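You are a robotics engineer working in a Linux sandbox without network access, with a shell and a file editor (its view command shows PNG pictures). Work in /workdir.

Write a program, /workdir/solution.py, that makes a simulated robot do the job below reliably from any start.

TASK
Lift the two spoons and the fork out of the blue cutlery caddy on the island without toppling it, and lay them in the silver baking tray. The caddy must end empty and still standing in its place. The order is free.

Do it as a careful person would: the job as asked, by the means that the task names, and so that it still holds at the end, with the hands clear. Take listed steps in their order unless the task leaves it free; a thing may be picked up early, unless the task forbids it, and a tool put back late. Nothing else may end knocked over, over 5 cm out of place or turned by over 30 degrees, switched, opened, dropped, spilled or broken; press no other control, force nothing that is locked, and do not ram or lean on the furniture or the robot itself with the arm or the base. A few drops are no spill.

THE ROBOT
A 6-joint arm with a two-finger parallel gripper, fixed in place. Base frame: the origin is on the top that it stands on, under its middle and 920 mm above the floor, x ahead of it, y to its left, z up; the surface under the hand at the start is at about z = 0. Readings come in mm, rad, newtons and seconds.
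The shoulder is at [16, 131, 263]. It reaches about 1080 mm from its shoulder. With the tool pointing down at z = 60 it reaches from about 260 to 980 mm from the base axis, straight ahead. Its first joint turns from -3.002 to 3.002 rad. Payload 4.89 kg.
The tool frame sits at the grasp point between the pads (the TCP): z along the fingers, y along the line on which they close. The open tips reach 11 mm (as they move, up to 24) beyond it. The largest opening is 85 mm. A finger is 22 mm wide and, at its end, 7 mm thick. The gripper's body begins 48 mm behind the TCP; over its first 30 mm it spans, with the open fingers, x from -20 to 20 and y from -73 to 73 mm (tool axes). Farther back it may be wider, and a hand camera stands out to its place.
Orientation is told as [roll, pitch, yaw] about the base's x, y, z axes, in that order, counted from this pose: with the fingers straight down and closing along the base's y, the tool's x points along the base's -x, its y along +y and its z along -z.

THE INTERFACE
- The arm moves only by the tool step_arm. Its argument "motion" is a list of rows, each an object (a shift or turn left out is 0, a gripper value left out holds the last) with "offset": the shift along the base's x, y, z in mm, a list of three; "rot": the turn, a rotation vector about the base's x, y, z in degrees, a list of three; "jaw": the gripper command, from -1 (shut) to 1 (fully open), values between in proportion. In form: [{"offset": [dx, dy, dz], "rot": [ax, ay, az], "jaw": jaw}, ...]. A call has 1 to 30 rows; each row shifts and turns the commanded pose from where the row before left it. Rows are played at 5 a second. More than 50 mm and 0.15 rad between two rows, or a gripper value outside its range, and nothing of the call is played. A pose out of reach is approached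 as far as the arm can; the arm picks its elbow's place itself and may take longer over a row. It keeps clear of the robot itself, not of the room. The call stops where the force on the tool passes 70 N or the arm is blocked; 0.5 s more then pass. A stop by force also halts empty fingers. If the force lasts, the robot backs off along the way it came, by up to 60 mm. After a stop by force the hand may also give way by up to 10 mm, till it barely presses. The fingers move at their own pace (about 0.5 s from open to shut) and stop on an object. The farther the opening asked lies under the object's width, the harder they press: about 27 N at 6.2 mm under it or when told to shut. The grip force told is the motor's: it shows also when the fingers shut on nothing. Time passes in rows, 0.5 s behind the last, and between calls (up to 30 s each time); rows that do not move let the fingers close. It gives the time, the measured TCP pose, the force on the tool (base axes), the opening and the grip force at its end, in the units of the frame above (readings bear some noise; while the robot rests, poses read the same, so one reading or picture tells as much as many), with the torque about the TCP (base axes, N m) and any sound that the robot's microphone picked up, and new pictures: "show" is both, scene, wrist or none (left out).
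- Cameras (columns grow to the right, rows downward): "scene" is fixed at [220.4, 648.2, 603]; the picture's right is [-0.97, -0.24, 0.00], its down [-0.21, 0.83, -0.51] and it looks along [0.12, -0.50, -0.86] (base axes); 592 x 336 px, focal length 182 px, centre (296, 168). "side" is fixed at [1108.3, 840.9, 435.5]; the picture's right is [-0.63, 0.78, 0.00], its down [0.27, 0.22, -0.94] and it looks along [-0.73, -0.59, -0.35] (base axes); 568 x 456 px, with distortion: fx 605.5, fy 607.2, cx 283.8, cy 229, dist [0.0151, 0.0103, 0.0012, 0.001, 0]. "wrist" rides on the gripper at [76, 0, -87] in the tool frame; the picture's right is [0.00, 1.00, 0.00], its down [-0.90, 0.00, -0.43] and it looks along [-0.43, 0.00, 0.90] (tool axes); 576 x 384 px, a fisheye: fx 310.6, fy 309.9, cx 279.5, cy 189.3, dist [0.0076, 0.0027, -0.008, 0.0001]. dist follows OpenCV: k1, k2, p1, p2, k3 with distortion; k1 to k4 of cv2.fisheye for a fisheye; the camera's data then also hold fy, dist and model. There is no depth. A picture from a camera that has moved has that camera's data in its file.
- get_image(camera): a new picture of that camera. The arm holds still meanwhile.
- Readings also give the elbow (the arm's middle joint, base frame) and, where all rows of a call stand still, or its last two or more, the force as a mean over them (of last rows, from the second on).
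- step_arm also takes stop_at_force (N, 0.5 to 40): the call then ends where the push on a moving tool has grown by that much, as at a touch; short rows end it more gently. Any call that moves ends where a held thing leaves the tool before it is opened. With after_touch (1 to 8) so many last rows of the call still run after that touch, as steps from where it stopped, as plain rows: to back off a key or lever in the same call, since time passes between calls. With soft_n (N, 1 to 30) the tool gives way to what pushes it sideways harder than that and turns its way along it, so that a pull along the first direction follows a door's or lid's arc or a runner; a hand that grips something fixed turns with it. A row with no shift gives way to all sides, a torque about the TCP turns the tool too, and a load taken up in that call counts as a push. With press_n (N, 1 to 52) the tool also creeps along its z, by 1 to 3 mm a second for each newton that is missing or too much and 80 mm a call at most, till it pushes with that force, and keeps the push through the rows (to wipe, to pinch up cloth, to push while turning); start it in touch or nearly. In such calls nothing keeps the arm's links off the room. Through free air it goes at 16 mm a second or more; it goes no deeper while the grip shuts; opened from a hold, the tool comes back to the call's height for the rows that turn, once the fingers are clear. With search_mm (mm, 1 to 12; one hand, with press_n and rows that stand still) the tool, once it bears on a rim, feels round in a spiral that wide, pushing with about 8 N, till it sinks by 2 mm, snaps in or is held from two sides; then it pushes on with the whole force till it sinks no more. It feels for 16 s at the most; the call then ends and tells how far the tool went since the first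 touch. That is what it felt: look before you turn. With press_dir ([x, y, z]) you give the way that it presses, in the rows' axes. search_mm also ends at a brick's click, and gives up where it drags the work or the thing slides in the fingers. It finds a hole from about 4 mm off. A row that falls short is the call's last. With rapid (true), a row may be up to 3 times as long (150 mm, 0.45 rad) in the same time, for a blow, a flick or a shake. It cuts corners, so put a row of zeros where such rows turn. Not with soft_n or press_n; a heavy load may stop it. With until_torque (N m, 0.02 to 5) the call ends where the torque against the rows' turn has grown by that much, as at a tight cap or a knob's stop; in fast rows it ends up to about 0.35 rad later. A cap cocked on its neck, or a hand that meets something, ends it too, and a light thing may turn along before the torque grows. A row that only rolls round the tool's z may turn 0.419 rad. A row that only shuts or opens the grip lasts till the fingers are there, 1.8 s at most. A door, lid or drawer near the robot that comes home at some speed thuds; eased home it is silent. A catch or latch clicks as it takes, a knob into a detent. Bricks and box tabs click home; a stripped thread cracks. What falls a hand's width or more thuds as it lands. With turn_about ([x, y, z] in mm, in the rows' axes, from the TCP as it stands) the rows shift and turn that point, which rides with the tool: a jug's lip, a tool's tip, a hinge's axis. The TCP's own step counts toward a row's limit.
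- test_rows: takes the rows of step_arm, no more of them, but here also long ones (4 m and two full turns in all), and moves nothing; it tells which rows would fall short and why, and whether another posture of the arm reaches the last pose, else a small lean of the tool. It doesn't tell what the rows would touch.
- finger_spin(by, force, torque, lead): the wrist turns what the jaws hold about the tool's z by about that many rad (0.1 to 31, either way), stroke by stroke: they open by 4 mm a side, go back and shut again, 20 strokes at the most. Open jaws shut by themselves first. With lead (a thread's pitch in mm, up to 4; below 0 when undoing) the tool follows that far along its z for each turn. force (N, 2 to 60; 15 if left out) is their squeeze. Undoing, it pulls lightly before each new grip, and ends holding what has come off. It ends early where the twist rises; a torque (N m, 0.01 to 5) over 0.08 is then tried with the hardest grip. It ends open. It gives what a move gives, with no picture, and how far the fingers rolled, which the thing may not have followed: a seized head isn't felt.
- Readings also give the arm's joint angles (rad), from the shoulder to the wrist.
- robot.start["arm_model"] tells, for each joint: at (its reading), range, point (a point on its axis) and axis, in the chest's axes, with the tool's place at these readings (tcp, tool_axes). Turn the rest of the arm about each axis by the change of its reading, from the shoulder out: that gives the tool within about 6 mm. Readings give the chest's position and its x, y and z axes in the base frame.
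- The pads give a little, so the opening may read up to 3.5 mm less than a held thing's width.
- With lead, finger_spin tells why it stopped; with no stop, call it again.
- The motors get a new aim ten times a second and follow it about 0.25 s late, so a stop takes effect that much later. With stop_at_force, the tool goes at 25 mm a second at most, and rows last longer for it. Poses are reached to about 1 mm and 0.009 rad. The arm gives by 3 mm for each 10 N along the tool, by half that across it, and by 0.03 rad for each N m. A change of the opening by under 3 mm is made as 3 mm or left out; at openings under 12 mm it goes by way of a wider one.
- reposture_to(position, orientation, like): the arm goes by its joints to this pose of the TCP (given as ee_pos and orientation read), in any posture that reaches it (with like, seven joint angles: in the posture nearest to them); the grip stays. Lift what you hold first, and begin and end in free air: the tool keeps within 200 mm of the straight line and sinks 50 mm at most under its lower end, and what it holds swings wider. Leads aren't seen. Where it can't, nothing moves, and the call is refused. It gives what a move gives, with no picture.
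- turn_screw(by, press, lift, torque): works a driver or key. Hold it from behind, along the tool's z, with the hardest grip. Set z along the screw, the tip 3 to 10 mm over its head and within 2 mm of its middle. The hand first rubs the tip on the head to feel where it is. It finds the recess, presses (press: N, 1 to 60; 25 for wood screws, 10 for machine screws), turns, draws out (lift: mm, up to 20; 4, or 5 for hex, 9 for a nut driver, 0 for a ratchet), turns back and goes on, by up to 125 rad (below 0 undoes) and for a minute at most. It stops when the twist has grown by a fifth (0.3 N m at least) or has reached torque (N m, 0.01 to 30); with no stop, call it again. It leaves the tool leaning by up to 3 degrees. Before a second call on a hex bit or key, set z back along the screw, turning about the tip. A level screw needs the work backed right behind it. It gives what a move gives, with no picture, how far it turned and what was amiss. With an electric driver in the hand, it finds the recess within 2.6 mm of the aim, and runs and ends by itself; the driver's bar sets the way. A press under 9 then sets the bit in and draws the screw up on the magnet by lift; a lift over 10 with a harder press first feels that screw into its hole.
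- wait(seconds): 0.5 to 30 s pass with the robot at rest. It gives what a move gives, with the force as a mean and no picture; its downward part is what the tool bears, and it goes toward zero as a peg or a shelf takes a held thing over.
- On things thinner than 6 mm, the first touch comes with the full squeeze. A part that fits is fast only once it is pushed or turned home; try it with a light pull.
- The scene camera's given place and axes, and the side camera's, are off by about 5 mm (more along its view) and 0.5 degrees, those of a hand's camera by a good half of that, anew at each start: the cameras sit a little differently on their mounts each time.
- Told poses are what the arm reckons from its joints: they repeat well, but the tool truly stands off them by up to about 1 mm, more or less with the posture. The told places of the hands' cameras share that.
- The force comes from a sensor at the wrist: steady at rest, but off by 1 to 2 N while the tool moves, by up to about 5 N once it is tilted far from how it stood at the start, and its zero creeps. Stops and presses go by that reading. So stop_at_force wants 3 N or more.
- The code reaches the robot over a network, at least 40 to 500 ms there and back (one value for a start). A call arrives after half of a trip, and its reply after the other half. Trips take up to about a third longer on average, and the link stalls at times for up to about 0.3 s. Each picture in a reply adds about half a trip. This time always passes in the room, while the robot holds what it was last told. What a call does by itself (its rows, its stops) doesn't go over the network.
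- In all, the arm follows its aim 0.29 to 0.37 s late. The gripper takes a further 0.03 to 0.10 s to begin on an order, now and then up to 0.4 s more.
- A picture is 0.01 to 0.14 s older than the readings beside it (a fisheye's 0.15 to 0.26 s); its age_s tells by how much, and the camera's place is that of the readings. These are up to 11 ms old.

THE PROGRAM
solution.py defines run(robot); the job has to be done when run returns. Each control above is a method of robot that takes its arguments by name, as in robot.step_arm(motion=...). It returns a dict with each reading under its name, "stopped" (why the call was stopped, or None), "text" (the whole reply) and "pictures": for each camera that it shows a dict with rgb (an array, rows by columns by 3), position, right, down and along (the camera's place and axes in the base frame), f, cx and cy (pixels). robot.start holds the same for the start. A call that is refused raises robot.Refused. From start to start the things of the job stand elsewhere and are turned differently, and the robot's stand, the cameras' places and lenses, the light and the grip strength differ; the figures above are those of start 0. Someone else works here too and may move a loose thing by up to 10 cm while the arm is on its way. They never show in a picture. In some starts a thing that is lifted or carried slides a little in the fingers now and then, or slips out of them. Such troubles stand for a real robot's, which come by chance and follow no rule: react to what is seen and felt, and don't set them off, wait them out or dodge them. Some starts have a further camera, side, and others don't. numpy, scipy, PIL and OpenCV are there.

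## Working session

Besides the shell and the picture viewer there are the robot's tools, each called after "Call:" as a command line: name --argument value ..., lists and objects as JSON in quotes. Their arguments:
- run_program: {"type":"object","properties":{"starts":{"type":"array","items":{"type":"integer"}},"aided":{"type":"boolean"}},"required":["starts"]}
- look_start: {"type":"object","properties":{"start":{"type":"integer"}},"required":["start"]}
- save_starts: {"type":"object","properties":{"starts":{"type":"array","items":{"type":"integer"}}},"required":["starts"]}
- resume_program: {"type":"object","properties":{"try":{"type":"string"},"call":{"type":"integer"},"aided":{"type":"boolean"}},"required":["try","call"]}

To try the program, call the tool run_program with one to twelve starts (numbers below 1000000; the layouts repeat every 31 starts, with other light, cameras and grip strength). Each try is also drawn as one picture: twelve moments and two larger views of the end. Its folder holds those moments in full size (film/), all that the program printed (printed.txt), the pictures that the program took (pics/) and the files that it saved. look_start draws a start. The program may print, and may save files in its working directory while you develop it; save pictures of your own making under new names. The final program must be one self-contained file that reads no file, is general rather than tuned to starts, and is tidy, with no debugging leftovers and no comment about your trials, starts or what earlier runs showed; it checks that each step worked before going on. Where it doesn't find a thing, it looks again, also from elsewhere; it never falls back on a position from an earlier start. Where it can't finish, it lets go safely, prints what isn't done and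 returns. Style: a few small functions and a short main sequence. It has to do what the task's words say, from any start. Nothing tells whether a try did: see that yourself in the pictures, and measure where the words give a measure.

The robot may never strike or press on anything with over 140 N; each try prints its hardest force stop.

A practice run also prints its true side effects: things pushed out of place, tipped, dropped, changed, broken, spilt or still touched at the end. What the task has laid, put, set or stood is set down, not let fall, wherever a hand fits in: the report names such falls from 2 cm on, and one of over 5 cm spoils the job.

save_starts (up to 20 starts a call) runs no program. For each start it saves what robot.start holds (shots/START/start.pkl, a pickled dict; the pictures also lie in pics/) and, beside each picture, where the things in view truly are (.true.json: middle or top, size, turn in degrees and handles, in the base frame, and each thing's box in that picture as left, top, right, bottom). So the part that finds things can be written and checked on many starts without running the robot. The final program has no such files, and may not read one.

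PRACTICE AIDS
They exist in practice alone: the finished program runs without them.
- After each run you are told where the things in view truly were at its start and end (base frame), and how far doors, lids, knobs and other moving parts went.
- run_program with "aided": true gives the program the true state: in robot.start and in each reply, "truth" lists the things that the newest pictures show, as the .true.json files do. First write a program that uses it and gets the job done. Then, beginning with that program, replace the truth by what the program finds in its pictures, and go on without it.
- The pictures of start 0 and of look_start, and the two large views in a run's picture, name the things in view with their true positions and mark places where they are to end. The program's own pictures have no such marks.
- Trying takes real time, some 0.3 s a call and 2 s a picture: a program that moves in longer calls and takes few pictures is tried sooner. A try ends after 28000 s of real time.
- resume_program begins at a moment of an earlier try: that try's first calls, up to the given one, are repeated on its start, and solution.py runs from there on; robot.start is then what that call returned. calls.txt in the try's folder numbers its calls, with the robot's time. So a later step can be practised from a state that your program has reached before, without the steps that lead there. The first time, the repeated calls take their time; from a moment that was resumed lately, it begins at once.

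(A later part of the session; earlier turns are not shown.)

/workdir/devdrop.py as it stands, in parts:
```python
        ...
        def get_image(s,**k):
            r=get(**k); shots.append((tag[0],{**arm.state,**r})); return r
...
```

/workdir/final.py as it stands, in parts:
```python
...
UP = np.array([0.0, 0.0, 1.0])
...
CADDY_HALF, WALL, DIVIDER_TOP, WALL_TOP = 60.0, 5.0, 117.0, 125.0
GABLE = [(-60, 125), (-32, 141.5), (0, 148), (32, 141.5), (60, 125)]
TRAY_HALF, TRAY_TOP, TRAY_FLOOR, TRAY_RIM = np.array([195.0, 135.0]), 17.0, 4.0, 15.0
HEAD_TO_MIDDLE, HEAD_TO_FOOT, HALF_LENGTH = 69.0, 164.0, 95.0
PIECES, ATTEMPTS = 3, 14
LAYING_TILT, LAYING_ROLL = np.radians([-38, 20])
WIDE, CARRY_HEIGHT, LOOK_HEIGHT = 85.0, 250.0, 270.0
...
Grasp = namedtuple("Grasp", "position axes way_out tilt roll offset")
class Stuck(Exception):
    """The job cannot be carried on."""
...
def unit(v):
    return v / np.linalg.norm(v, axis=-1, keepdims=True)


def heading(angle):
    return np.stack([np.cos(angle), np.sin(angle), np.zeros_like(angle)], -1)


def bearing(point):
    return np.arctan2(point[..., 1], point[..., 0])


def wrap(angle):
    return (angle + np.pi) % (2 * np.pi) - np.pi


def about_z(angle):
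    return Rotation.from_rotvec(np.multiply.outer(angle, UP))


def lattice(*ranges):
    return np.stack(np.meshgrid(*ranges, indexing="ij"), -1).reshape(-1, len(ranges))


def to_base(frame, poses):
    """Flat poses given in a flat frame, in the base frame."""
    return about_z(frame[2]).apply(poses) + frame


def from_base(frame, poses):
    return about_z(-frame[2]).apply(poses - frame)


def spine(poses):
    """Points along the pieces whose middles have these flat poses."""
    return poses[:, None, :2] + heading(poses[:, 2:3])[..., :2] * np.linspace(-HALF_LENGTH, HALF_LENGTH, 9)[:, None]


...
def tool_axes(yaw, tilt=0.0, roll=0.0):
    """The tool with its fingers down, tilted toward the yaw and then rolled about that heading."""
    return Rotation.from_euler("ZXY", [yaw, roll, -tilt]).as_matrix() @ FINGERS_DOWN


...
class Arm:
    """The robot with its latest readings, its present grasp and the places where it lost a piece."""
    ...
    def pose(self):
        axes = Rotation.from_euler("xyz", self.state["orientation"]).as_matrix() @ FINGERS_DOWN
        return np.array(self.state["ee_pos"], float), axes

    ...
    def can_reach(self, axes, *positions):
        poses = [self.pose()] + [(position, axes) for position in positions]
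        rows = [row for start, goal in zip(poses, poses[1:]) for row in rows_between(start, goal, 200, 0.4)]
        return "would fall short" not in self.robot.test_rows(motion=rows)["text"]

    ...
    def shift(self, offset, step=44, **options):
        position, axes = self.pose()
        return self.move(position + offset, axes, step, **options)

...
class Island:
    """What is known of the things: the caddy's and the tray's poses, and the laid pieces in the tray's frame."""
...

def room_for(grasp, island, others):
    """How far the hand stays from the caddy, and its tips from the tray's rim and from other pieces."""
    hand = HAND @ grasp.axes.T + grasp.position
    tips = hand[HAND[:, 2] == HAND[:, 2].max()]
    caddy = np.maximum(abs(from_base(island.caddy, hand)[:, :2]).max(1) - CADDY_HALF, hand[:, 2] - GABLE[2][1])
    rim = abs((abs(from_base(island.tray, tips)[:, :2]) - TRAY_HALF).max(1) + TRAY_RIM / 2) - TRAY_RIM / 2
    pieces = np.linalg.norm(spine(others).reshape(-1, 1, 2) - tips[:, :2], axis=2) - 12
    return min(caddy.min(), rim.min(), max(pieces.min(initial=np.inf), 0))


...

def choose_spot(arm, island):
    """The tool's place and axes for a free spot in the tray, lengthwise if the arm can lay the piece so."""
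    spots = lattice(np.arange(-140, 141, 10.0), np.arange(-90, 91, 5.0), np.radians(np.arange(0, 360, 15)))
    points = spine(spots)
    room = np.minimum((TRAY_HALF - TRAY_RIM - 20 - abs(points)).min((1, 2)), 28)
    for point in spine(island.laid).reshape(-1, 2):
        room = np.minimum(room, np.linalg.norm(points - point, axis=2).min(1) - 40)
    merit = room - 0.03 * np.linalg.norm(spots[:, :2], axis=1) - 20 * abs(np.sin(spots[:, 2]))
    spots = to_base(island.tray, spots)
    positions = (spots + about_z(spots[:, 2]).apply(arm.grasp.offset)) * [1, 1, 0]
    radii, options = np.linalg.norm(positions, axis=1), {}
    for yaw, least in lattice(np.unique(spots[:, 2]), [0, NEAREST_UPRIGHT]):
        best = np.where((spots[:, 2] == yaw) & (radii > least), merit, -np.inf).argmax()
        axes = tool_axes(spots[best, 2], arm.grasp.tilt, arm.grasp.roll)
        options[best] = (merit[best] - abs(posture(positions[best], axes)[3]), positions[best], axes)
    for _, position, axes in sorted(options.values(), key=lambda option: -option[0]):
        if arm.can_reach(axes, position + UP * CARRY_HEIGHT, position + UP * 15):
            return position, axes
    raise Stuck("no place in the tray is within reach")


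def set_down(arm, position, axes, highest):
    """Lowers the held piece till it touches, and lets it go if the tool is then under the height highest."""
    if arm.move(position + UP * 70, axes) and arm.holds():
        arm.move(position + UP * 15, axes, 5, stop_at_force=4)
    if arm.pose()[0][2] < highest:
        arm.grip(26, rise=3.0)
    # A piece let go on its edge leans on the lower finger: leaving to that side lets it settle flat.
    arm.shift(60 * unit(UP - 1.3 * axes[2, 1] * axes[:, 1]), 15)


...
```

```bash
cd /workdir && python3 - <<'E'
from PIL import Image
import glob
fs=sorted(glob.glob('runs/015_start58/film/*.png'))
print(fs, Image.open(fs[0]).size)
ims=[Image.open(f) for f in fs[:9]]
w,h=ims[0].size
W=Image.new('RGB',(w*3,h*3))
for i,im in enumerate(ims): W.paste(im,((i%3)*w,(i//3)*h))
W.save('v/f58.png')
E
grep -h "mug" runs/*/printed.txt | head -3; ls runs/015_start58
```

```text
['runs/015_start58/film/00_0s.png', 'runs/015_start58/film/01_19s.png', 'runs/015_start58/film/02_39s.png', 'runs/015_start58/film/03_66s.png', 'runs/015_start58/film/04_84s.png', 'runs/015_start58/film/05_103s.png', 'runs/015_start58/film/06_136s.png', 'runs/015_start58/film/07_171s.png', 'runs/015_start58/film/08_206s.png', 'runs/015_start58/film/09_265s.png', 'runs/015_start58/film/10_314s.png', 'runs/015_start58/film/11_360s.png'] (640, 400)
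[{'name': 'spoon', 'centre': [646.0, 352.0, 101.0], 'size': [191.0, 40.0, 8.0], 'yaw': 93.0, 'tilt': 94, 'foot_top_z': [6.0, 196.0]}, {'name': 'baking tray', 'centre': [360.0, 466.0, 9.0], 'size': [390.0, 270.0, 18.0], 'yaw': -6.0, 'tilt': 0, 'foot_top_z': [0.0, 18.0]}, {'name': 'spoon', 'centre': [650.0, 291.0, 93.0], 'size': [191.0, 40.0, 8.0], 'yaw': 93.0, 'tilt': 113, 'foot_top_z': [4.0, 182.0]}, {'name': 'fork', 'centre': [708.0, 260.0, 100.0], 'size': [190.0, 25.0, 4.0], 'yaw': -88.0, 'tilt': 83, 'foot_top_z': [6.0, 195.0]}, {'name': 'cutlery caddy', 'centre': [677.0, 305.0, 74.0], 'size': [120.0, 120.0, 148.0], 'yaw': -177.0, 'tilt': 0, 'foot_top_z': [0.0, 148.0]}, {'name': 'mug', 'centre': [357.0, 68.0, 49.0], 'size': [119.0, 80.0, 97.0], 'yaw': 135.0, 'tilt': 0, 'foot_top_z': [0.0, 97.0], 'handles': [[320.0, 105.0, 55.0]]}]
  T at [('spoon', [646.0, 352.0, 101.0], 93.0, 94), (' tray', [360.0, 466.0, 9.0], -6.0, 0), ('spoon', [650.0, 291.0, 93.0], 93.0, 113), ('fork', [708.0, 260.0, 100.0], -88.0, 83), ('caddy', [677.0, 305.0, 74.0], -177.0, 0), ('mug', [357.0, 68.0, 49.0], 135.0, 0)]
  T grip [('spoon', [646.0, 353.0, 101.0], 92.0, 93), (' tray', [360.0, 466.0, 9.0], -6.0, 0), ('spoon', [650.0, 291.0, 93.0], 93.0, 113), ('fork', [708.0, 260.0, 100.0], -88.0, 82), ('caddy', [677.0, 305.0, 74.0], -177.0, 0), ('mug', [357.0, 68.0, 49.0], 135.0, 0)]
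calls.txt
film
film.png
pics
printed.txt
solution.py
```

View /workdir/v/f58.png

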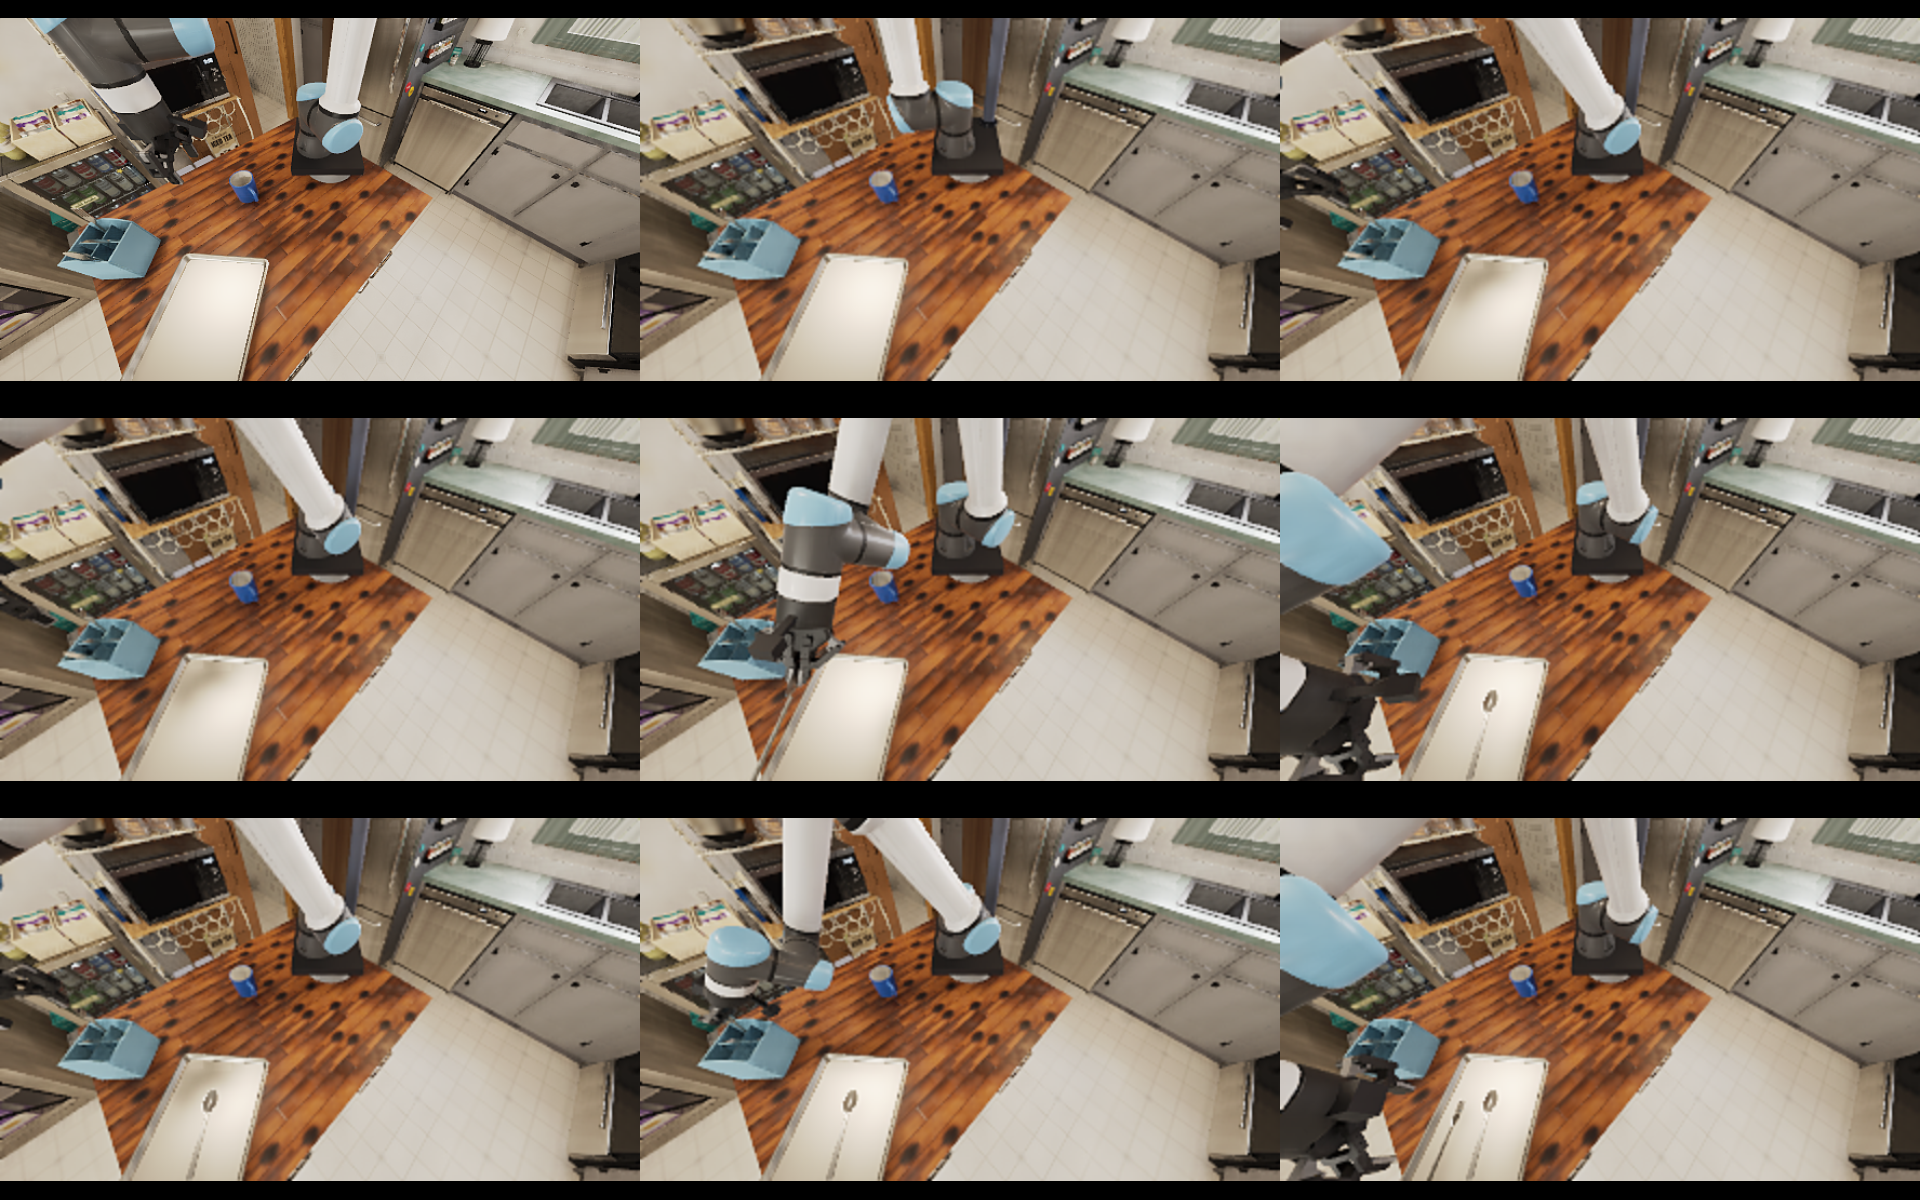

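```bash
cd /workdir && cat > devlook.py <<'E'


def things(r):
    return [(t["name"], t["centre"]) for t in r.get("truth", []) if t["name"] == "mug"]


def run(robot):
    import pickle
    arm = Arm(robot)
    print(sorted(robot.start))
    for z in (120, 70, 55, 42, 31):
        arm.shift(UP * (z - arm.pose()[0][2]))
        r = robot.get_image(camera="scene")
        print(arm.state["ee_pos"], arm.state["orientation"], [v for k, v in arm.state.items() if "joint" in k], arm.state["force"], things(r))
E
cat final.py devlook.py > solution.py; python3 - <<'E'
import pickle,glob
f=sorted(glob.glob('/workdir/shots/*/start.pkl'))[0]
s=pickle.load(open(f,'rb')); print(f, s.keys()); 
import pprint; pprint.pprint(s['arm_model'])
E
```

```text
/workdir/shots/0/start.pkl dict_keys(['stopped', 'text', 't', 'ee_pos', 'orientation', 'force', 'wrist_torque', 'width', 'finger_force', 'joint angles', 'elbow', 'chest position', 'chest axes', 'pictures', 'arm_model'])
{'at': [0.32481, 0.03787, 0.0, 1.99683, 2.03436, 1.57045, 0.32428],
 'axis': [[0.0, 0.0, 1.0],
          [-0.3191, 0.9477, 0.0],
          [0.0, 0.0, 0.0],
          [-0.3191, 0.9477, 0.0],
          [0.3191, -0.9477, 0.0],
          [-0.9477, -0.3191, 0.0004],
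          [-0.0005, 0.0002, -1.0]],
 'point': [[60.0, 0.0, 0.0],
           [16.0, 130.8, 0.0],
           [16.0, 130.8, 0.0],
           [73.0, 11.8, 424.7],
           [405.3, 123.6, 249.3],
           [364.7, 244.0, 249.3],
           [459.5, 275.9, 149.3]],
 'range': [[-2.96706, 2.96706],
           [-1.65806, 1.95477],
           [0.0, 0.0],
           [0.03491, 2.86234],
           [-1.15192, 4.76475],
           [-2.96706, 2.96706],
           [-3.05433, 3.05433]],
 'slides': [False, False, False, False, False, False, False],
 'tcp': [459.4, 275.9, 7.3],
 'tool_axes': [[-1.0, -0.0004, 0.0005],
               [-0.0004, 1.0, 0.0002],
               [-0.0005, 0.0002, -1.0]]}
```

Call:
resume_program --try "015_start58" --call 51 --aided true

```text
start 58: the program ran to its end; ended at 92 s after 10 calls; force stops 0; side effects: spoon is still touched; mug is still touched; picture: runs/025_start58/film.png
truly, at the start (base frame, mm): spoon middle [598.0, 471.0, 101.0], turned 93.0 degrees; baking tray middle [348.0, 615.0, 9.0], turned 86.0 degrees; spoon middle [602.0, 409.0, 93.0], turned 93.0 degrees; fork middle [660.0, 378.0, 100.0], turned -88.0 degrees; cutlery caddy middle [629.0, 424.0, 74.0], turned -177.0 degrees; mug middle [309.0, 186.0, 49.0], turned 135.0 degrees
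truly, at the end (base frame, mm): spoon middle [343.0, 614.0, 18.0], turned -96.0 degrees; baking tray middle [348.0, 615.0, 9.0], turned 86.0 degrees; spoon middle [601.0, 410.0, 93.0], turned 93.0 degrees; fork middle [660.0, 379.0, 100.0], turned -89.0 degrees; cutlery caddy middle [629.0, 425.0, 74.0], turned -177.0 degrees; island top near drawer middle [270.0, 546.0, -130.0], slid to 0.0 (shut 0.0, open 390.0); mug middle [309.0, 186.0, 49.0], turned 135.0 degrees
truly, parts that move: island top near drawer slides from 0 (shut) to 390 (open) mm: 0 at the start, 0 to 0 on the way, 0 at the end
['arm_model', 'chest axes', 'chest position', 'ee_pos', 'elbow', 'finger_force', 'force', 'joint angles', "joints allow a turn about the tool's z of", 'mean force', 'orientation', 'pictures', 'stopped', 't', 'text', 'truth', 'width', 'wrist_torque']
[331.7, 539.9, 119.9] [0.428, 0.618, -1.379] [[0.799, 0.607, 0.0, 2.269, 3.588, 1.375, 2.391], [0.524, -5.411]] [1.0, -0.2, -0.6] [('mug', [309.0, 186.0, 49.0])]
[331.7, 540.0, 69.8] [0.428, 0.617, -1.379] [[0.801, 0.756, 0.0, 2.246, 3.714, 1.375, 2.391], [0.524, -5.411]] [1.0, 0.6, 0.0] [('mug', [309.0, 186.0, 49.0])]
[331.9, 540.3, 55.6] [0.428, 0.617, -1.379] [[0.801, 0.798, 0.0, 2.236, 3.747, 1.375, 2.391], [0.524, -5.411]] [0.8, 0.7, 0.4] [('mug', [309.0, 186.0, 49.0])]
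[332.0, 540.0, 42.4] [0.431, 0.625, -1.379] [[0.799, 0.843, 0.0, 2.227, 3.791, 1.372, 2.395], [0.524, -5.411]] [1.1, 0.4, 2.0] [('mug', [309.0, 186.0, 49.0])]
[332.6, 541.0, 32.4] [0.436, 0.63, -1.375] [[0.799, 0.876, 0.0, 2.217, 3.819, 1.37, 2.395], [0.524, -5.411]] [0.9, 0.9, 0.9] [('mug', [309.0, 186.0, 49.0])]
```

```bash
cd /workdir && cp final.py solution.py && d=$(ls -d runs/*_start58 | tail -1) && ls $d/pics && python3 - <<E
from PIL import Image
import glob
fs=sorted(glob.glob('$d/pics/*scene.png'))[-4:]
ims=[Image.open(f).crop((0,20,420,336)).resize((840,632),Image.LANCZOS) for f in fs]
W=Image.new('RGB',(1680,1264))
for i,im in enumerate(ims): W.paste(im,((i%2)*840,(i//2)*632))
W.save('v/d58.png')
E
```

```text
066_scene.json
066_scene.png
068_scene.json
068_scene.png
070_scene.json
070_scene.png
072_scene.json
072_scene.png
074_scene.json
074_scene.png
```

View /workdir/v/d58.png

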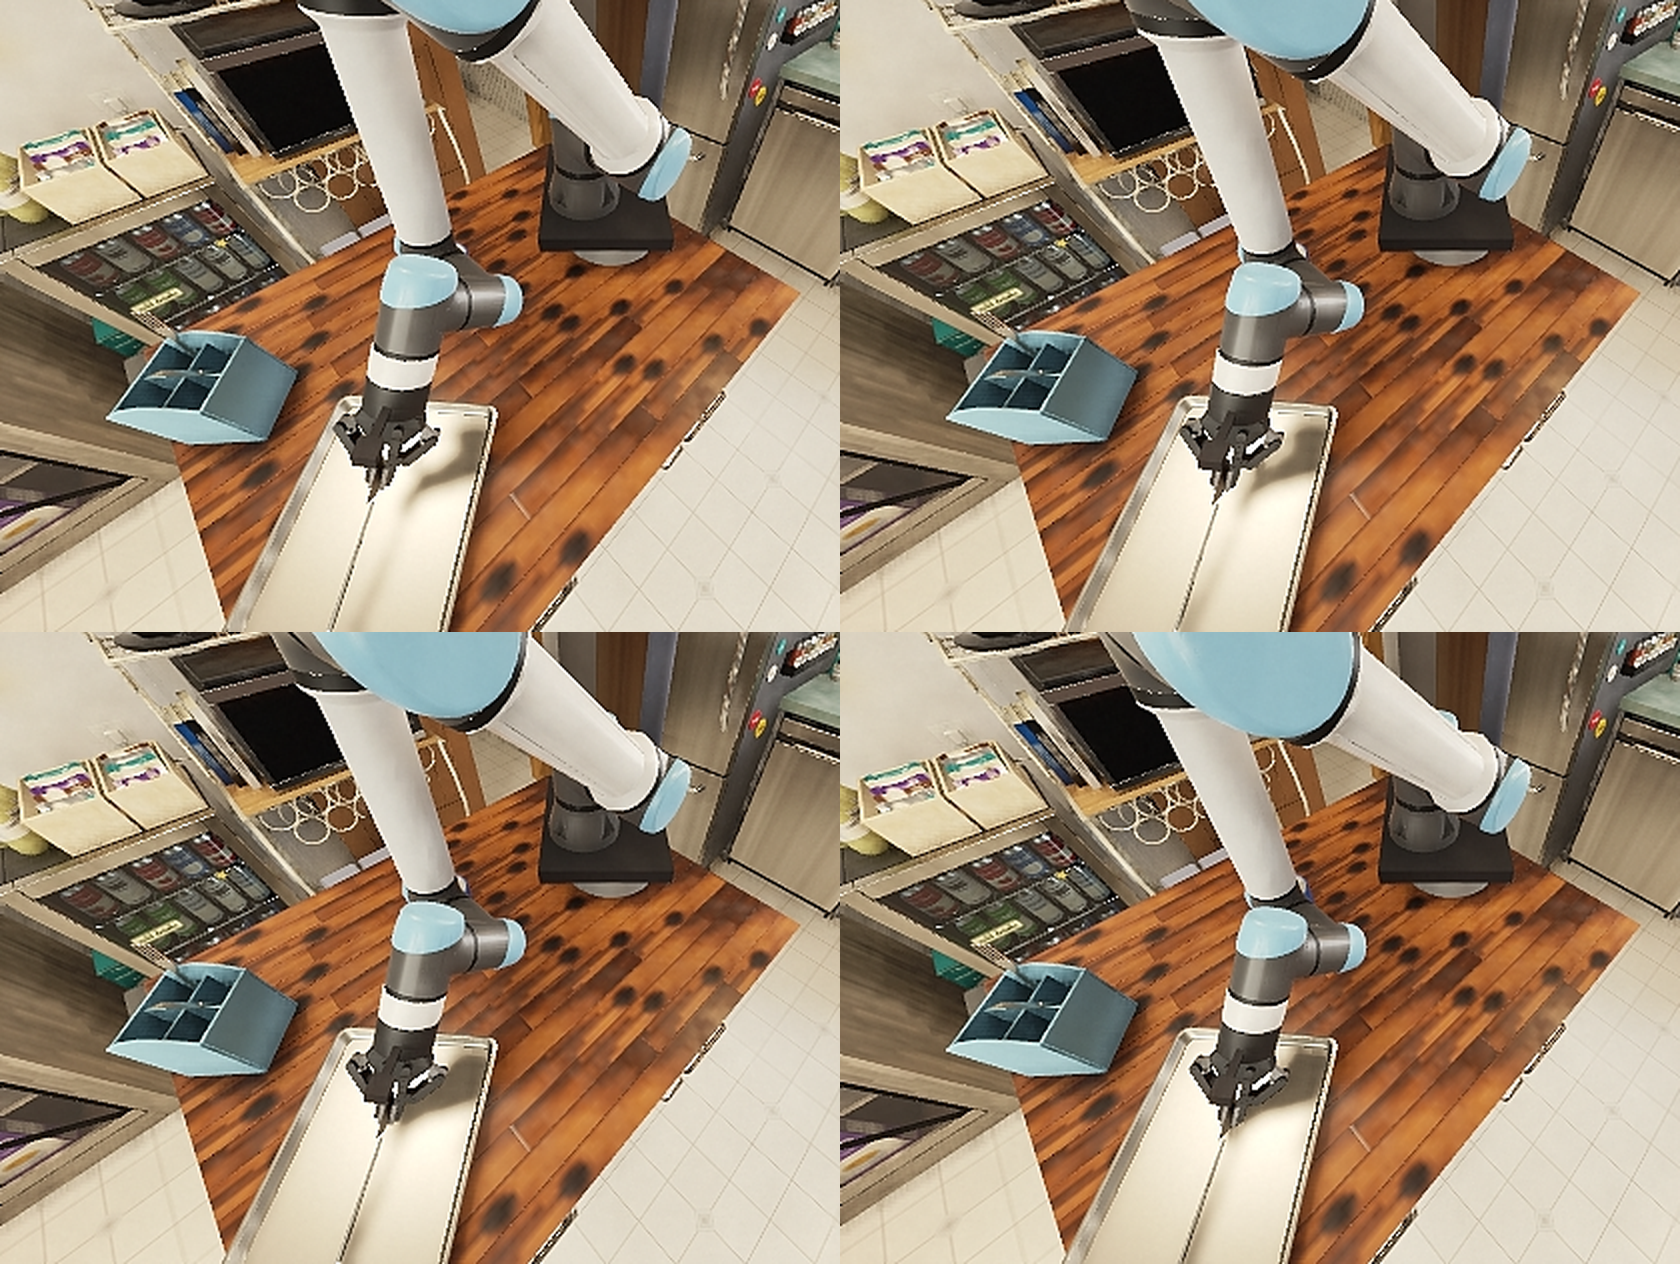

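```bash
cd /workdir && cp final.py final_v15.py && python3 - <<'E'
s=open('final.py').read()
def rep(a,b):
    global s
    assert s.count(a)==1,(a,s.count(a))
    s=s.replace(a,b)
old=s[s.index("def choose_spot"):s.index("def set_down")]
new='''def choose_spot(arm, island):
    """The tool's place and axes for a free spot in the tray, lengthwise if the arm can lay the piece so."""
    spots = lattice(np.arange(-140, 141, 10.0), np.arange(-90, 91, 5.0), np.radians(np.arange(0, 360, 15)))
    points = spine(spots)
    room = np.minimum((TRAY_HALF - TRAY_RIM - 20 - abs(points)).min((1, 2)), 28)
    for point in spine(island.laid).reshape(-1, 2):
        room = np.minimum(room, np.linalg.norm(points - point, axis=2).min(1) - 40)
    merit = room - 0.03 * np.linalg.norm(spots[:, :2], axis=1) - 20 * abs(np.sin(spots[:, 2]))
    spots = to_base(island.tray, spots)
    turns, yaws = about_z(spots[:, 2]), spots[:, 2]
    positions = (spots + turns.apply(arm.grasp.offset)) * [1, 1, 0]
    axes = turns.as_matrix() @ tool_axes(0, arm.grasp.tilt, arm.grasp.roll)
    merit += 2 * np.minimum(wrist_room(positions + UP * 30, axes, island.caddy), 25)
    order = np.argsort(abs(wrap(yaws - bearing(positions))) - merit)
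    # Spots of the same heading and about the same distance are alike in reach: only the best of them is tried.
    _, firsts = np.unique(np.c_[yaws, np.linalg.norm(positions, axis=1) // 30][order], axis=0, return_index=True)
    for best in order[np.sort(firsts)]:
        if arm.can_reach(axes[best], positions[best] + UP * CARRY_HEIGHT, positions[best] + UP * 15):
            return positions[best], axes[best]
    raise Stuck("no place in the tray is within reach")


'''
s=s.replace(old,new)
rep('''def room_for(grasp, island, others):
    """How far the hand stays from the caddy, and its tips from the tray's rim and from other pieces."""
''','''def wrist_room(positions, axes, caddy):
    """How far the wrist and the forearm's end stay from the filled caddy, and above anything else on the island."""
    wrist = positions - TOOL_LENGTH * axes[..., 2]
    radius = np.maximum(np.linalg.norm(wrist[..., :2], axis=-1), WRIST_ASIDE)
    sideways = heading(bearing(wrist) + np.arccos(WRIST_ASIDE / radius))
    housing = wrist + WRIST_LINK * unit(np.cross(sideways, axes[..., 2]))
    parts = np.stack([wrist, housing, housing - WRIST_ASIDE * sideways])
    beside = np.linalg.norm(parts[..., :2] - caddy[:2], axis=-1) - np.hypot(CADDY_HALF, CADDY_HALF)
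    heights = np.where(beside > WRIST_RADIUS, CLUTTER_HEIGHT, FILLED_HEIGHT)
    return np.minimum(np.maximum(beside, parts[..., 2] - FILLED_HEIGHT), parts[..., 2] - CLUTTER_HEIGHT).min(0) - WRIST_RADIUS


def room_for(grasp, island, others):
    """How far the hand stays from the caddy, and its tips from the tray's rim and from other pieces."""
''')
rep('''    heights = np.where(beside > WRIST_RADIUS, CLUTTER_HEIGHT, FILLED_HEIGHT)
    return np.minimum(np.maximum(beside, parts[..., 2] - FILLED_HEIGHT), parts[..., 2] - CLUTTER_HEIGHT).min(0) - WRIST_RADIUS
''','''    gaps = np.minimum(np.maximum(beside, parts[..., 2] - FILLED_HEIGHT), parts[..., 2] - CLUTTER_HEIGHT)
    return gaps.min(0) - WRIST_RADIUS
''')
rep('''    return min(caddy.min(), rim.min(), max(pieces.min(initial=np.inf), 0))''',
'''    wrist = wrist_room(grasp.position, grasp.axes, island.caddy)
    return min(caddy.min(), rim.min(), wrist, max(pieces.min(initial=np.inf), 0))''')
rep("How far the hand stays from the caddy, and its tips from","How far the hand and wrist stay from things, and the tips from")
rep("TRAY_HALF, TRAY_TOP, TRAY_FLOOR, TRAY_RIM = np.array([195.0, 135.0]), 17.0, 4.0, 15.0","TRAY_HALF, TRAY_TOP, TRAY_RIM = np.array([195.0, 135.0]), 17.0, 15.0")
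rep("PIECES, ATTEMPTS = 3, 14\n","FILLED_HEIGHT, CLUTTER_HEIGHT = 200.0, 110.0\nTOOL_LENGTH, WRIST_LINK, WRIST_ASIDE, WRIST_RADIUS = 242.0, 100.0, 130.0, 50.0\nPIECES, ATTEMPTS = 3, 14\n")
rep('''    # A piece let go on its edge leans on the lower finger: leaving to that side lets it settle flat.
    arm.shift(60 * unit(UP - 1.3 * axes[2, 1] * axes[:, 1]), 15)''','''    # A piece is let go on its edge: leaving toward the lower finger, the upper one tips it flat.
    arm.shift(30 * unit(UP - 3.3 * axes[2, 1] * axes[:, 1]), 8)''')
open('final.py','w').write(s)
E
ls shots | tr '\n' ' '; python3 - <<'E'
import json,glob
f=sorted(glob.glob('/workdir/shots/0/**/*.true.json',recursive=True)); print(f); print(open(f[0]).read()[:900])
E
```

```text
0 1 10 11 12 13 14 15 16 17 18 19 2 20 21 22 23 24 25 26 27 28 29 3 30 5 6 7 8 9 ['/workdir/shots/0/pics/000_scene.true.json', '/workdir/shots/0/pics/000_side.true.json', '/workdir/shots/0/pics/000_wrist.true.json']
{"time_s": 0.0, "things": [{"name": "spoon", "centre": [646.0, 352.0, 101.0], "size": [191.0, 40.0, 8.0], "yaw": 93.0, "tilt": 94, "foot_top_z": [6.0, 196.0], "box": [179, 128, 196, 141]}, {"name": "baking tray", "centre": [360.0, 466.0, 9.0], "size": [390.0, 270.0, 18.0], "yaw": -6.0, "tilt": 0, "foot_top_z": [0.0, 18.0], "box": [199, 156, 333, 266]}, {"name": "spoon", "centre": [650.0, 291.0, 93.0], "size": [191.0, 40.0, 8.0], "yaw": 93.0, "tilt": 113, "foot_top_z": [4.0, 182.0], "box": [187, 124, 205, 131]}, {"name": "fork", "centre": [708.0, 260.0, 100.0], "size": [190.0, 25.0, 4.0], "yaw": -88.0, "tilt": 83, "foot_top_z": [6.0, 195.0], "box": [180, 99, 197, 125]}, {"name": "cutlery caddy", "centre": [677.0, 305.0, 74.0], "size": [120.0, 120.0, 148.0], "yaw": -177.0, "tilt": 0, "foot_top_z": [0.0, 148.0], "box": [169,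 112, 227, 164]}, {"name": "mug", "centre": [357.0, 68.0, 49.0], "s
```

```bash
cd /workdir && cat > t6.py <<'E'
import json,glob,sys,importlib,numpy as np
import final as N
M=importlib.import_module(sys.argv[1])
def parts(p,a):
    w=p-242*a[:,2]; q=w-[60,0,0]
    n=N.heading(N.bearing(q)+np.arccos(134/np.hypot(*q[:2])))
    h=w+100*N.unit(np.cross(n,a[:,2])); return np.array([w,h,h-127*n])
class A:
    grasp=M.Grasp(None,None,None,M.LAYING_TILT,M.LAYING_ROLL,(75,-8,0)); n=0
    def can_reach(s,axes,*ps):
        s.n+=1
        for p in ps:
            f=parts(p,axes)[2]
            if np.linalg.norm(f-[60,0,263])>800: return False
            if np.hypot(*(f-[60,0,0])[:2])<170: return False
        return True
for k in range(31):
    T={}
    for f in glob.glob(f'shots/{k}/pics/*.true.json'):
        for t in json.load(open(f))['things']: T[t['name']]=t
    if 'baking tray' not in T or 'cutlery caddy' not in T: print(k,'?'); continue
    pose=lambda t:np.r_[t['centre'][:2],np.radians(t['yaw'])]
    I=M.Island(); I.tray=pose(T['baking tray']); I.caddy=pose(T['cutlery caddy'])
    mug=N.to_base(I.caddy,np.array([333.,221.,0]))[:2]
    line=f"{k:2d} r={np.hypot(*I.tray[:2]):4.0f} "
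    for j in range(3):
        a=A(); p,ax=M.choose_spot(a,I)
        head=-ax[:,2]*[1,1,0]
        yaw=N.bearing((ax@M.tool_axes(0,a.grasp.tilt,a.grasp.roll).T)[:,0])
        mid=p-N.about_z(yaw).apply([75,-8,0]); spot=N.from_base(I.tray,np.r_[mid[:2],yaw])
        I.laid=np.r_[I.laid,spot[None]]
        P=parts(p+[0,0,30],ax)
        dm=np.maximum(np.linalg.norm(P[:,:2]-mug,axis=1)-55,P[:,2]-97).min()-48
        dc=np.maximum(np.linalg.norm(P[:,:2]-I.caddy[:2],axis=1)-85,P[:,2]-196).min()-48
        line+=f"| {spot[0]:4.0f} {spot[1]:4.0f} {np.degrees(N.wrap(spot[2])):5.0f} tw{np.degrees(N.wrap(yaw-N.bearing(p))):5.0f} low{P[:,2].min()-48:4.0f} mug{dm:4.0f} cad{dc:4.0f} n{a.n:2d} "
    print(line)
E
python3 t6.py final_v15; echo; python3 t6.py final
```

```text
 0 r= 589 |    0    0     0 tw  -52 low 161 mug 139 cad -12 n 1 |    0  -70     0 tw  -48 low 161 mug 117 cad -24 n 1 |   -0   70     0 tw  -56 low 161 mug 198 cad   8 n 1 
 1 r= 457 |    0    0   180 tw  -15 low 161 mug 172 cad  30 n 1 |    0  -70   180 tw  -22 low 161 mug 204 cad  61 n 1 |   -0   70   180 tw   -7 low 161 mug 153 cad  22 n 1 
 2 r= 525 |    0    0  -180 tw   45 low 161 mug 533 cad 367 n 1 |    0  -70  -180 tw   40 low 161 mug 513 cad 387 n 1 |   -0   70  -180 tw   49 low 161 mug 559 cad 355 n 1 
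 3 r= 609 |    0    0     0 tw  -19 low 161 mug 418 cad  59 n 1 |    0  -70     0 tw  -13 low 161 mug 386 cad  29 n 1 |    0   70     0 tw  -25 low 161 mug 456 cad 122 n 1 
4 ?
 5 r= 407 |    0    0  -180 tw    6 low 161 mug 424 cad 302 n 1 |   -0  -70  -180 tw   -2 low 161 mug 451 cad 359 n 1 |    0   70  -180 tw   14 low 161 mug 404 cad 247 n 1 
 6 r= 598 |    0    0     0 tw  -72 low 161 mug  93 cad  20 n 1 |   -0  -70     0 tw  -70 low 161 mug 100 cad  40 n 1 |    0   70     0 tw  -74 low 161 mug 154 cad  15 n 1 
 7 r= 695 |    0    0   180 tw -175 low  95 mug  90 cad 279 n 2 |    0  -70   180 tw -169 low  94 mug  33 cad 244 n 2 |   -0   70   180 tw  179 low  97 mug 149 cad 304 n 2 
 8 r= 396 |    0    0     0 tw  -86 low 161 mug  98 cad 262 n 1 |   -0  -70  -180 tw   70 low 161 mug 383 cad 523 n 1 |   -0   70     0 tw  -87 low 161 mug  87 cad 233 n 1 
 9 r= 561 |    0    0     0 tw  -37 low 161 mug 167 cad  26 n 1 |    0  -70     0 tw  -31 low 161 mug 130 cad  31 n 1 |    0   70     0 tw  -42 low 161 mug 213 cad  45 n 1 
10 r= 398 |    0    0   180 tw  -31 low 161 mug 126 cad 127 n 1 |    0  -70   180 tw  -38 low 161 mug 123 cad 156 n 1 |   -0   70   180 tw  -23 low 161 mug  88 cad 116 n 1 
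11 r= 387 |    0    0     0 tw  -28 low 161 mug 142 cad 122 n 1 |    0  -70     0 tw  -20 low 161 mug 130 cad  84 n 1 |   -0   70     0 tw  -36 low 161 mug 201 cad 136 n 1 
12 r= 628 |    0    0  -180 tw    7 low 161 mug 476 cad 226 n 1 |    0  -70  -180 tw    1 low 161 mug 491 cad 278 n 1 |   -0   70  -180 tw   12 low 161 mug 468 cad 178 n 1 
13 r= 476 |    0   -0  -180 tw   13 low 161 mug 261 cad 306 n 1 |    0  -70  -180 tw    6 low 161 mug 276 cad 362 n 1 |    0   70  -180 tw   20 low 161 mug 256 cad 252 n 1 
14 r= 451 |    0    0  -180 tw  -46 low 161 mug 118 cad 147 n 1 |    0  -70  -180 tw  -51 low 161 mug 113 cad 150 n 1 |    0   70  -180 tw  -39 low 161 mug 107 cad 140 n 1 
15 r= 575 |    0    0  -180 tw   12 low 161 mug 385 cad 250 n 1 |    0  -70  -180 tw    6 low 161 mug 403 cad 307 n 1 |   -0   70  -180 tw   18 low 161 mug 376 cad 196 n 1 
16 r= 330 |    0    0  -180 tw   43 low 161 mug 377 cad 400 n 1 |    0  -70  -180 tw   34 low 161 mug 373 cad 435 n 1 |    0   70  -180 tw   50 low 161 mug 389 cad 369 n 1 
17 r= 615 |    0    0     0 tw  -80 low 161 mug  82 cad  88 n 1 |   -0  -70     0 tw  -79 low 161 mug  89 cad 120 n 1 |    0   70     0 tw  -81 low 161 mug  92 cad  74 n 1 
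18 r= 442 |    0    0   180 tw  -45 low 161 mug 306 cad 551 n 1 |    0  -70   180 tw  -50 low 161 mug 257 cad 528 n 1 |    0   70   180 tw  -39 low 161 mug 357 cad 579 n 1 
19 r= 452 |    0    0     0 tw  -50 low 161 mug 118 cad 153 n 1 |    0  -70     0 tw  -44 low 161 mug 122 cad 138 n 1 |   -0   70     0 tw  -54 low 161 mug 185 cad 148 n 1 
20 r= 429 |    0    0     0 tw   12 low 161 mug 442 cad 275 n 1 |   -0  -70     0 tw   20 low 161 mug 429 cad 225 n 1 |    0   70     0 tw    4 low 161 mug 461 cad 329 n 1 
21 r= 662 |    0    0     0 tw  -10 low 161 mug 391 cad  79 n 1 |    0  -70     0 tw   -5 low 161 mug 362 cad  31 n 1 |   -0   70     0 tw  -15 low 161 mug 426 cad 142 n 1 
22 r= 407 |    0    0     0 tw  -24 low 161 mug 161 cad 162 n 1 |    0  -70     0 tw  -16 low 161 mug 130 cad 118 n 1 |   -0   70     0 tw  -31 low 161 mug 203 cad 214 n 1 
23 r= 510 |    0    0  -180 tw   -8 low 161 mug 373 cad  66 n 1 |    0  -70  -180 tw  -15 low 161 mug 404 cad 128 n 1 |    0   70  -180 tw   -1 low 161 mug 350 cad  32 n 1 
24 r= 590 |    0    0     0 tw    2 low 161 mug 354 cad  93 n 1 |    0  -70     0 tw    8 low 161 mug 344 cad  35 n 1 |    0   70     0 tw   -4 low 161 mug 373 cad 153 n 1 
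25 r= 455 |    0    0     0 tw   60 low 161 mug 388 cad 494 n 1 |    0  -70     0 tw   63 low 161 mug 413 cad 478 n 1 |    0   70     0 tw   55 low 161 mug 371 cad 516 n 1 
26 r= 654 |    0    0     0 tw  -88 low 161 mug 126 cad  51 n 1 |   -0  -70     0 tw  -88 low 161 mug  75 cad  65 n 1 |    0   70     0 tw  -88 low 161 mug 200 cad  -1 n 1 
27 r= 707 |    0    0  -180 tw -152 low  96 mug  -1 cad 238 n 2 |   -0  -70  -180 tw -147 low  97 mug   0 cad 169 n 2 |    0   70  -180 tw -158 low  94 mug  -2 cad 280 n 2 
28 r= 580 |   -0    0  -180 tw  -24 low 161 mug 285 cad  26 n 1 |   -0  -70  -180 tw  -30 low 161 mug 324 cad  81 n 1 |    0   70  -180 tw  -19 low 161 mug 254 cad  28 n 1 
29 r= 413 |    0    0     0 tw  -13 low 161 mug 130 cad 151 n 1 |    0  -70     0 tw   -4 low 161 mug 131 cad 106 n 1 |   -0   70     0 tw  -20 low 161 mug 128 cad 175 n 1 
30 r= 679 |    0    0  -180 tw  -36 low 161 mug 316 cad  78 n 1 |    0  -70  -180 tw  -40 low 161 mug 368 cad 140 n 1 |   -0   70  -180 tw  -31 low 161 mug 269 cad  23 n 1 

 0 r= 589 |    0    0   180 tw  115 low 161 mug 276 cad 334 n 1 |   -0   70   180 tw  112 low 161 mug 341 cad 346 n 1 |    0  -70   180 tw  118 low 161 mug 214 cad 334 n 1 
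 1 r= 457 |    0    0   180 tw  -15 low 161 mug 172 cad  30 n 1 |   20   70   180 tw   -7 low 161 mug 132 cad  29 n 1 |    0  -70   180 tw  -22 low 161 mug 204 cad  61 n 1 
 2 r= 525 |    0    0  -180 tw   45 low 161 mug 533 cad 367 n 1 |    0  -70  -180 tw   40 low 161 mug 513 cad 387 n 1 |   -0   70  -180 tw   49 low 161 mug 559 cad 355 n 1 
 3 r= 609 |    0    0     0 tw  -19 low 161 mug 418 cad  59 n 1 |    0   70     0 tw  -25 low 161 mug 456 cad 122 n 1 |    0  -70     0 tw  -13 low 161 mug 386 cad  29 n 1 
4 ?
 5 r= 407 |    0    0  -180 tw    6 low 161 mug 424 cad 302 n 1 |   -0  -70  -180 tw   -2 low 161 mug 451 cad 359 n 1 |    0   70  -180 tw   14 low 161 mug 404 cad 247 n 1 
 6 r= 598 |  -10    0     0 tw  -73 low 161 mug  92 cad  30 n 1 |   -0  -70     0 tw  -70 low 161 mug 100 cad  40 n 1 |  -10   70     0 tw  -75 low 161 mug 150 cad  21 n 1 
 7 r= 695 |  -50  -10   -15 tw   -7 low 161 mug 312 cad  30 n25 |  -50   50   -15 tw  -12 low 161 mug 320 cad  29 n10 |  100    0   105 tw  104 low 161 mug 419 cad 254 n18 
 8 r= 396 |    0    0  -180 tw   73 low 161 mug 412 cad 514 n 1 |  -10  -70  -180 tw   68 low 161 mug 393 cad 532 n 1 |   -0   70  -180 tw   75 low 161 mug 448 cad 511 n 1 
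 9 r= 561 |    0    0     0 tw  -37 low 161 mug 167 cad  26 n 1 |    0  -70     0 tw  -31 low 161 mug 130 cad  31 n 1 |    0   70     0 tw  -42 low 161 mug 213 cad  45 n 1 
10 r= 398 |    0    0   180 tw  -31 low 161 mug 126 cad 127 n 1 |   -0   70   180 tw  -23 low 161 mug  88 cad 116 n 1 |    0  -70   180 tw  -38 low 161 mug 123 cad 156 n 1 
11 r= 387 |    0    0     0 tw  -28 low 161 mug 142 cad 122 n 1 |    0  -70     0 tw  -20 low 161 mug 130 cad  84 n 1 |   -0   70     0 tw  -36 low 161 mug 201 cad 136 n 1 
12 r= 628 |    0    0  -180 tw    7 low 161 mug 476 cad 226 n 1 |    0  -70  -180 tw    1 low 161 mug 491 cad 278 n 1 |   -0   70  -180 tw   12 low 161 mug 468 cad 178 n 1 
13 r= 476 |    0    0  -180 tw   13 low 161 mug 261 cad 306 n 1 |    0  -70  -180 tw    6 low 161 mug 276 cad 362 n 1 |   -0   70  -180 tw   20 low 161 mug 256 cad 252 n 1 
14 r= 451 |    0    0  -180 tw  -46 low 161 mug 118 cad 147 n 1 |    0   70  -180 tw  -39 low 161 mug 107 cad 140 n 1 |    0  -70  -180 tw  -51 low 161 mug 113 cad 150 n 1 
15 r= 575 |    0    0  -180 tw   12 low 161 mug 385 cad 250 n 1 |    0  -70  -180 tw    6 low 161 mug 403 cad 307 n 1 |   -0   70  -180 tw   18 low 161 mug 376 cad 196 n 1 
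16 r= 330 |    0    0  -180 tw   43 low 161 mug 377 cad 400 n 1 |    0  -70  -180 tw   34 low 161 mug 373 cad 435 n 1 |    0   70  -180 tw   50 low 161 mug 389 cad 369 n 1 
17 r= 615 |    0    0     0 tw  -80 low 161 mug  82 cad  88 n 1 |   -0  -70     0 tw  -79 low 161 mug  89 cad 120 n 1 |    0   70     0 tw  -81 low 161 mug  92 cad  74 n 1 
18 r= 442 |    0    0   180 tw  -45 low 161 mug 306 cad 551 n 1 |    0   70   180 tw  -39 low 161 mug 357 cad 579 n 1 |    0  -70   180 tw  -50 low 161 mug 257 cad 528 n 1 
19 r= 452 |    0    0     0 tw  -50 low 161 mug 118 cad 153 n 1 |    0  -70     0 tw  -44 low 161 mug 122 cad 138 n 1 |   -0   70     0 tw  -54 low 161 mug 185 cad 148 n 1 
20 r= 429 |    0    0     0 tw   12 low 161 mug 442 cad 275 n 1 |    0   70     0 tw    4 low 161 mug 461 cad 329 n 1 |   -0  -70     0 tw   20 low 161 mug 429 cad 225 n 1 
21 r= 662 |    0    0     0 tw  -10 low 161 mug 391 cad  79 n 1 |    0  -70     0 tw   -5 low 161 mug 362 cad  31 n 1 |   -0   70     0 tw  -15 low 161 mug 426 cad 142 n 1 
22 r= 407 |    0    0     0 tw  -24 low 161 mug 161 cad 162 n 1 |    0  -70     0 tw  -16 low 161 mug 130 cad 118 n 1 |   -0   70     0 tw  -31 low 161 mug 203 cad 214 n 1 
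23 r= 510 |    0    0  -180 tw   -8 low 161 mug 373 cad  66 n 1 |    0   70  -180 tw   -1 low 161 mug 350 cad  32 n 1 |    0  -70  -180 tw  -15 low 161 mug 404 cad 128 n 1 
24 r= 590 |    0    0     0 tw    2 low 161 mug 354 cad  93 n 1 |    0   70     0 tw   -4 low 161 mug 373 cad 153 n 1 |    0  -70     0 tw    8 low 161 mug 344 cad  35 n 1 
25 r= 455 |    0    0     0 tw   60 low 161 mug 388 cad 494 n 1 |    0   70     0 tw   55 low 161 mug 371 cad 516 n 1 |    0  -70     0 tw   63 low 161 mug 413 cad 478 n 1 
26 r= 654 |    0    0  -180 tw   79 low 161 mug 485 cad 363 n 1 |    0  -70  -180 tw   78 low 161 mug 434 cad 354 n 1 |    0   70  -180 tw   80 low 161 mug 540 cad 380 n 1 
27 r= 707 |  -40    5    30 tw   52 low 161 mug 400 cad 221 n23 |   70  -10  -135 tw -106 low 132 mug  88 cad  47 n13 |  -40   90     0 tw   18 low 161 mug 398 cad 193 n 1 
28 r= 580 |   -0  -10  -180 tw  -25 low 161 mug 290 cad  28 n 1 |    0  -75  -180 tw  -30 low 161 mug 327 cad  85 n 1 |    0   70  -180 tw  -19 low 161 mug 254 cad  28 n 1 
29 r= 413 |    0    0     0 tw  -13 low 161 mug 130 cad 151 n 1 |    0  -70     0 tw   -4 low 161 mug 131 cad 106 n 1 |   -0   70     0 tw  -20 low 161 mug 128 cad 175 n 1 
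30 r= 679 |    0    0  -180 tw  -36 low 161 mug 316 cad  78 n 1 |   10   70  -180 tw  -32 low 161 mug 261 cad  26 n 1 |    0  -70  -180 tw  -40 low 161 mug 368 cad 140 n 1 
```

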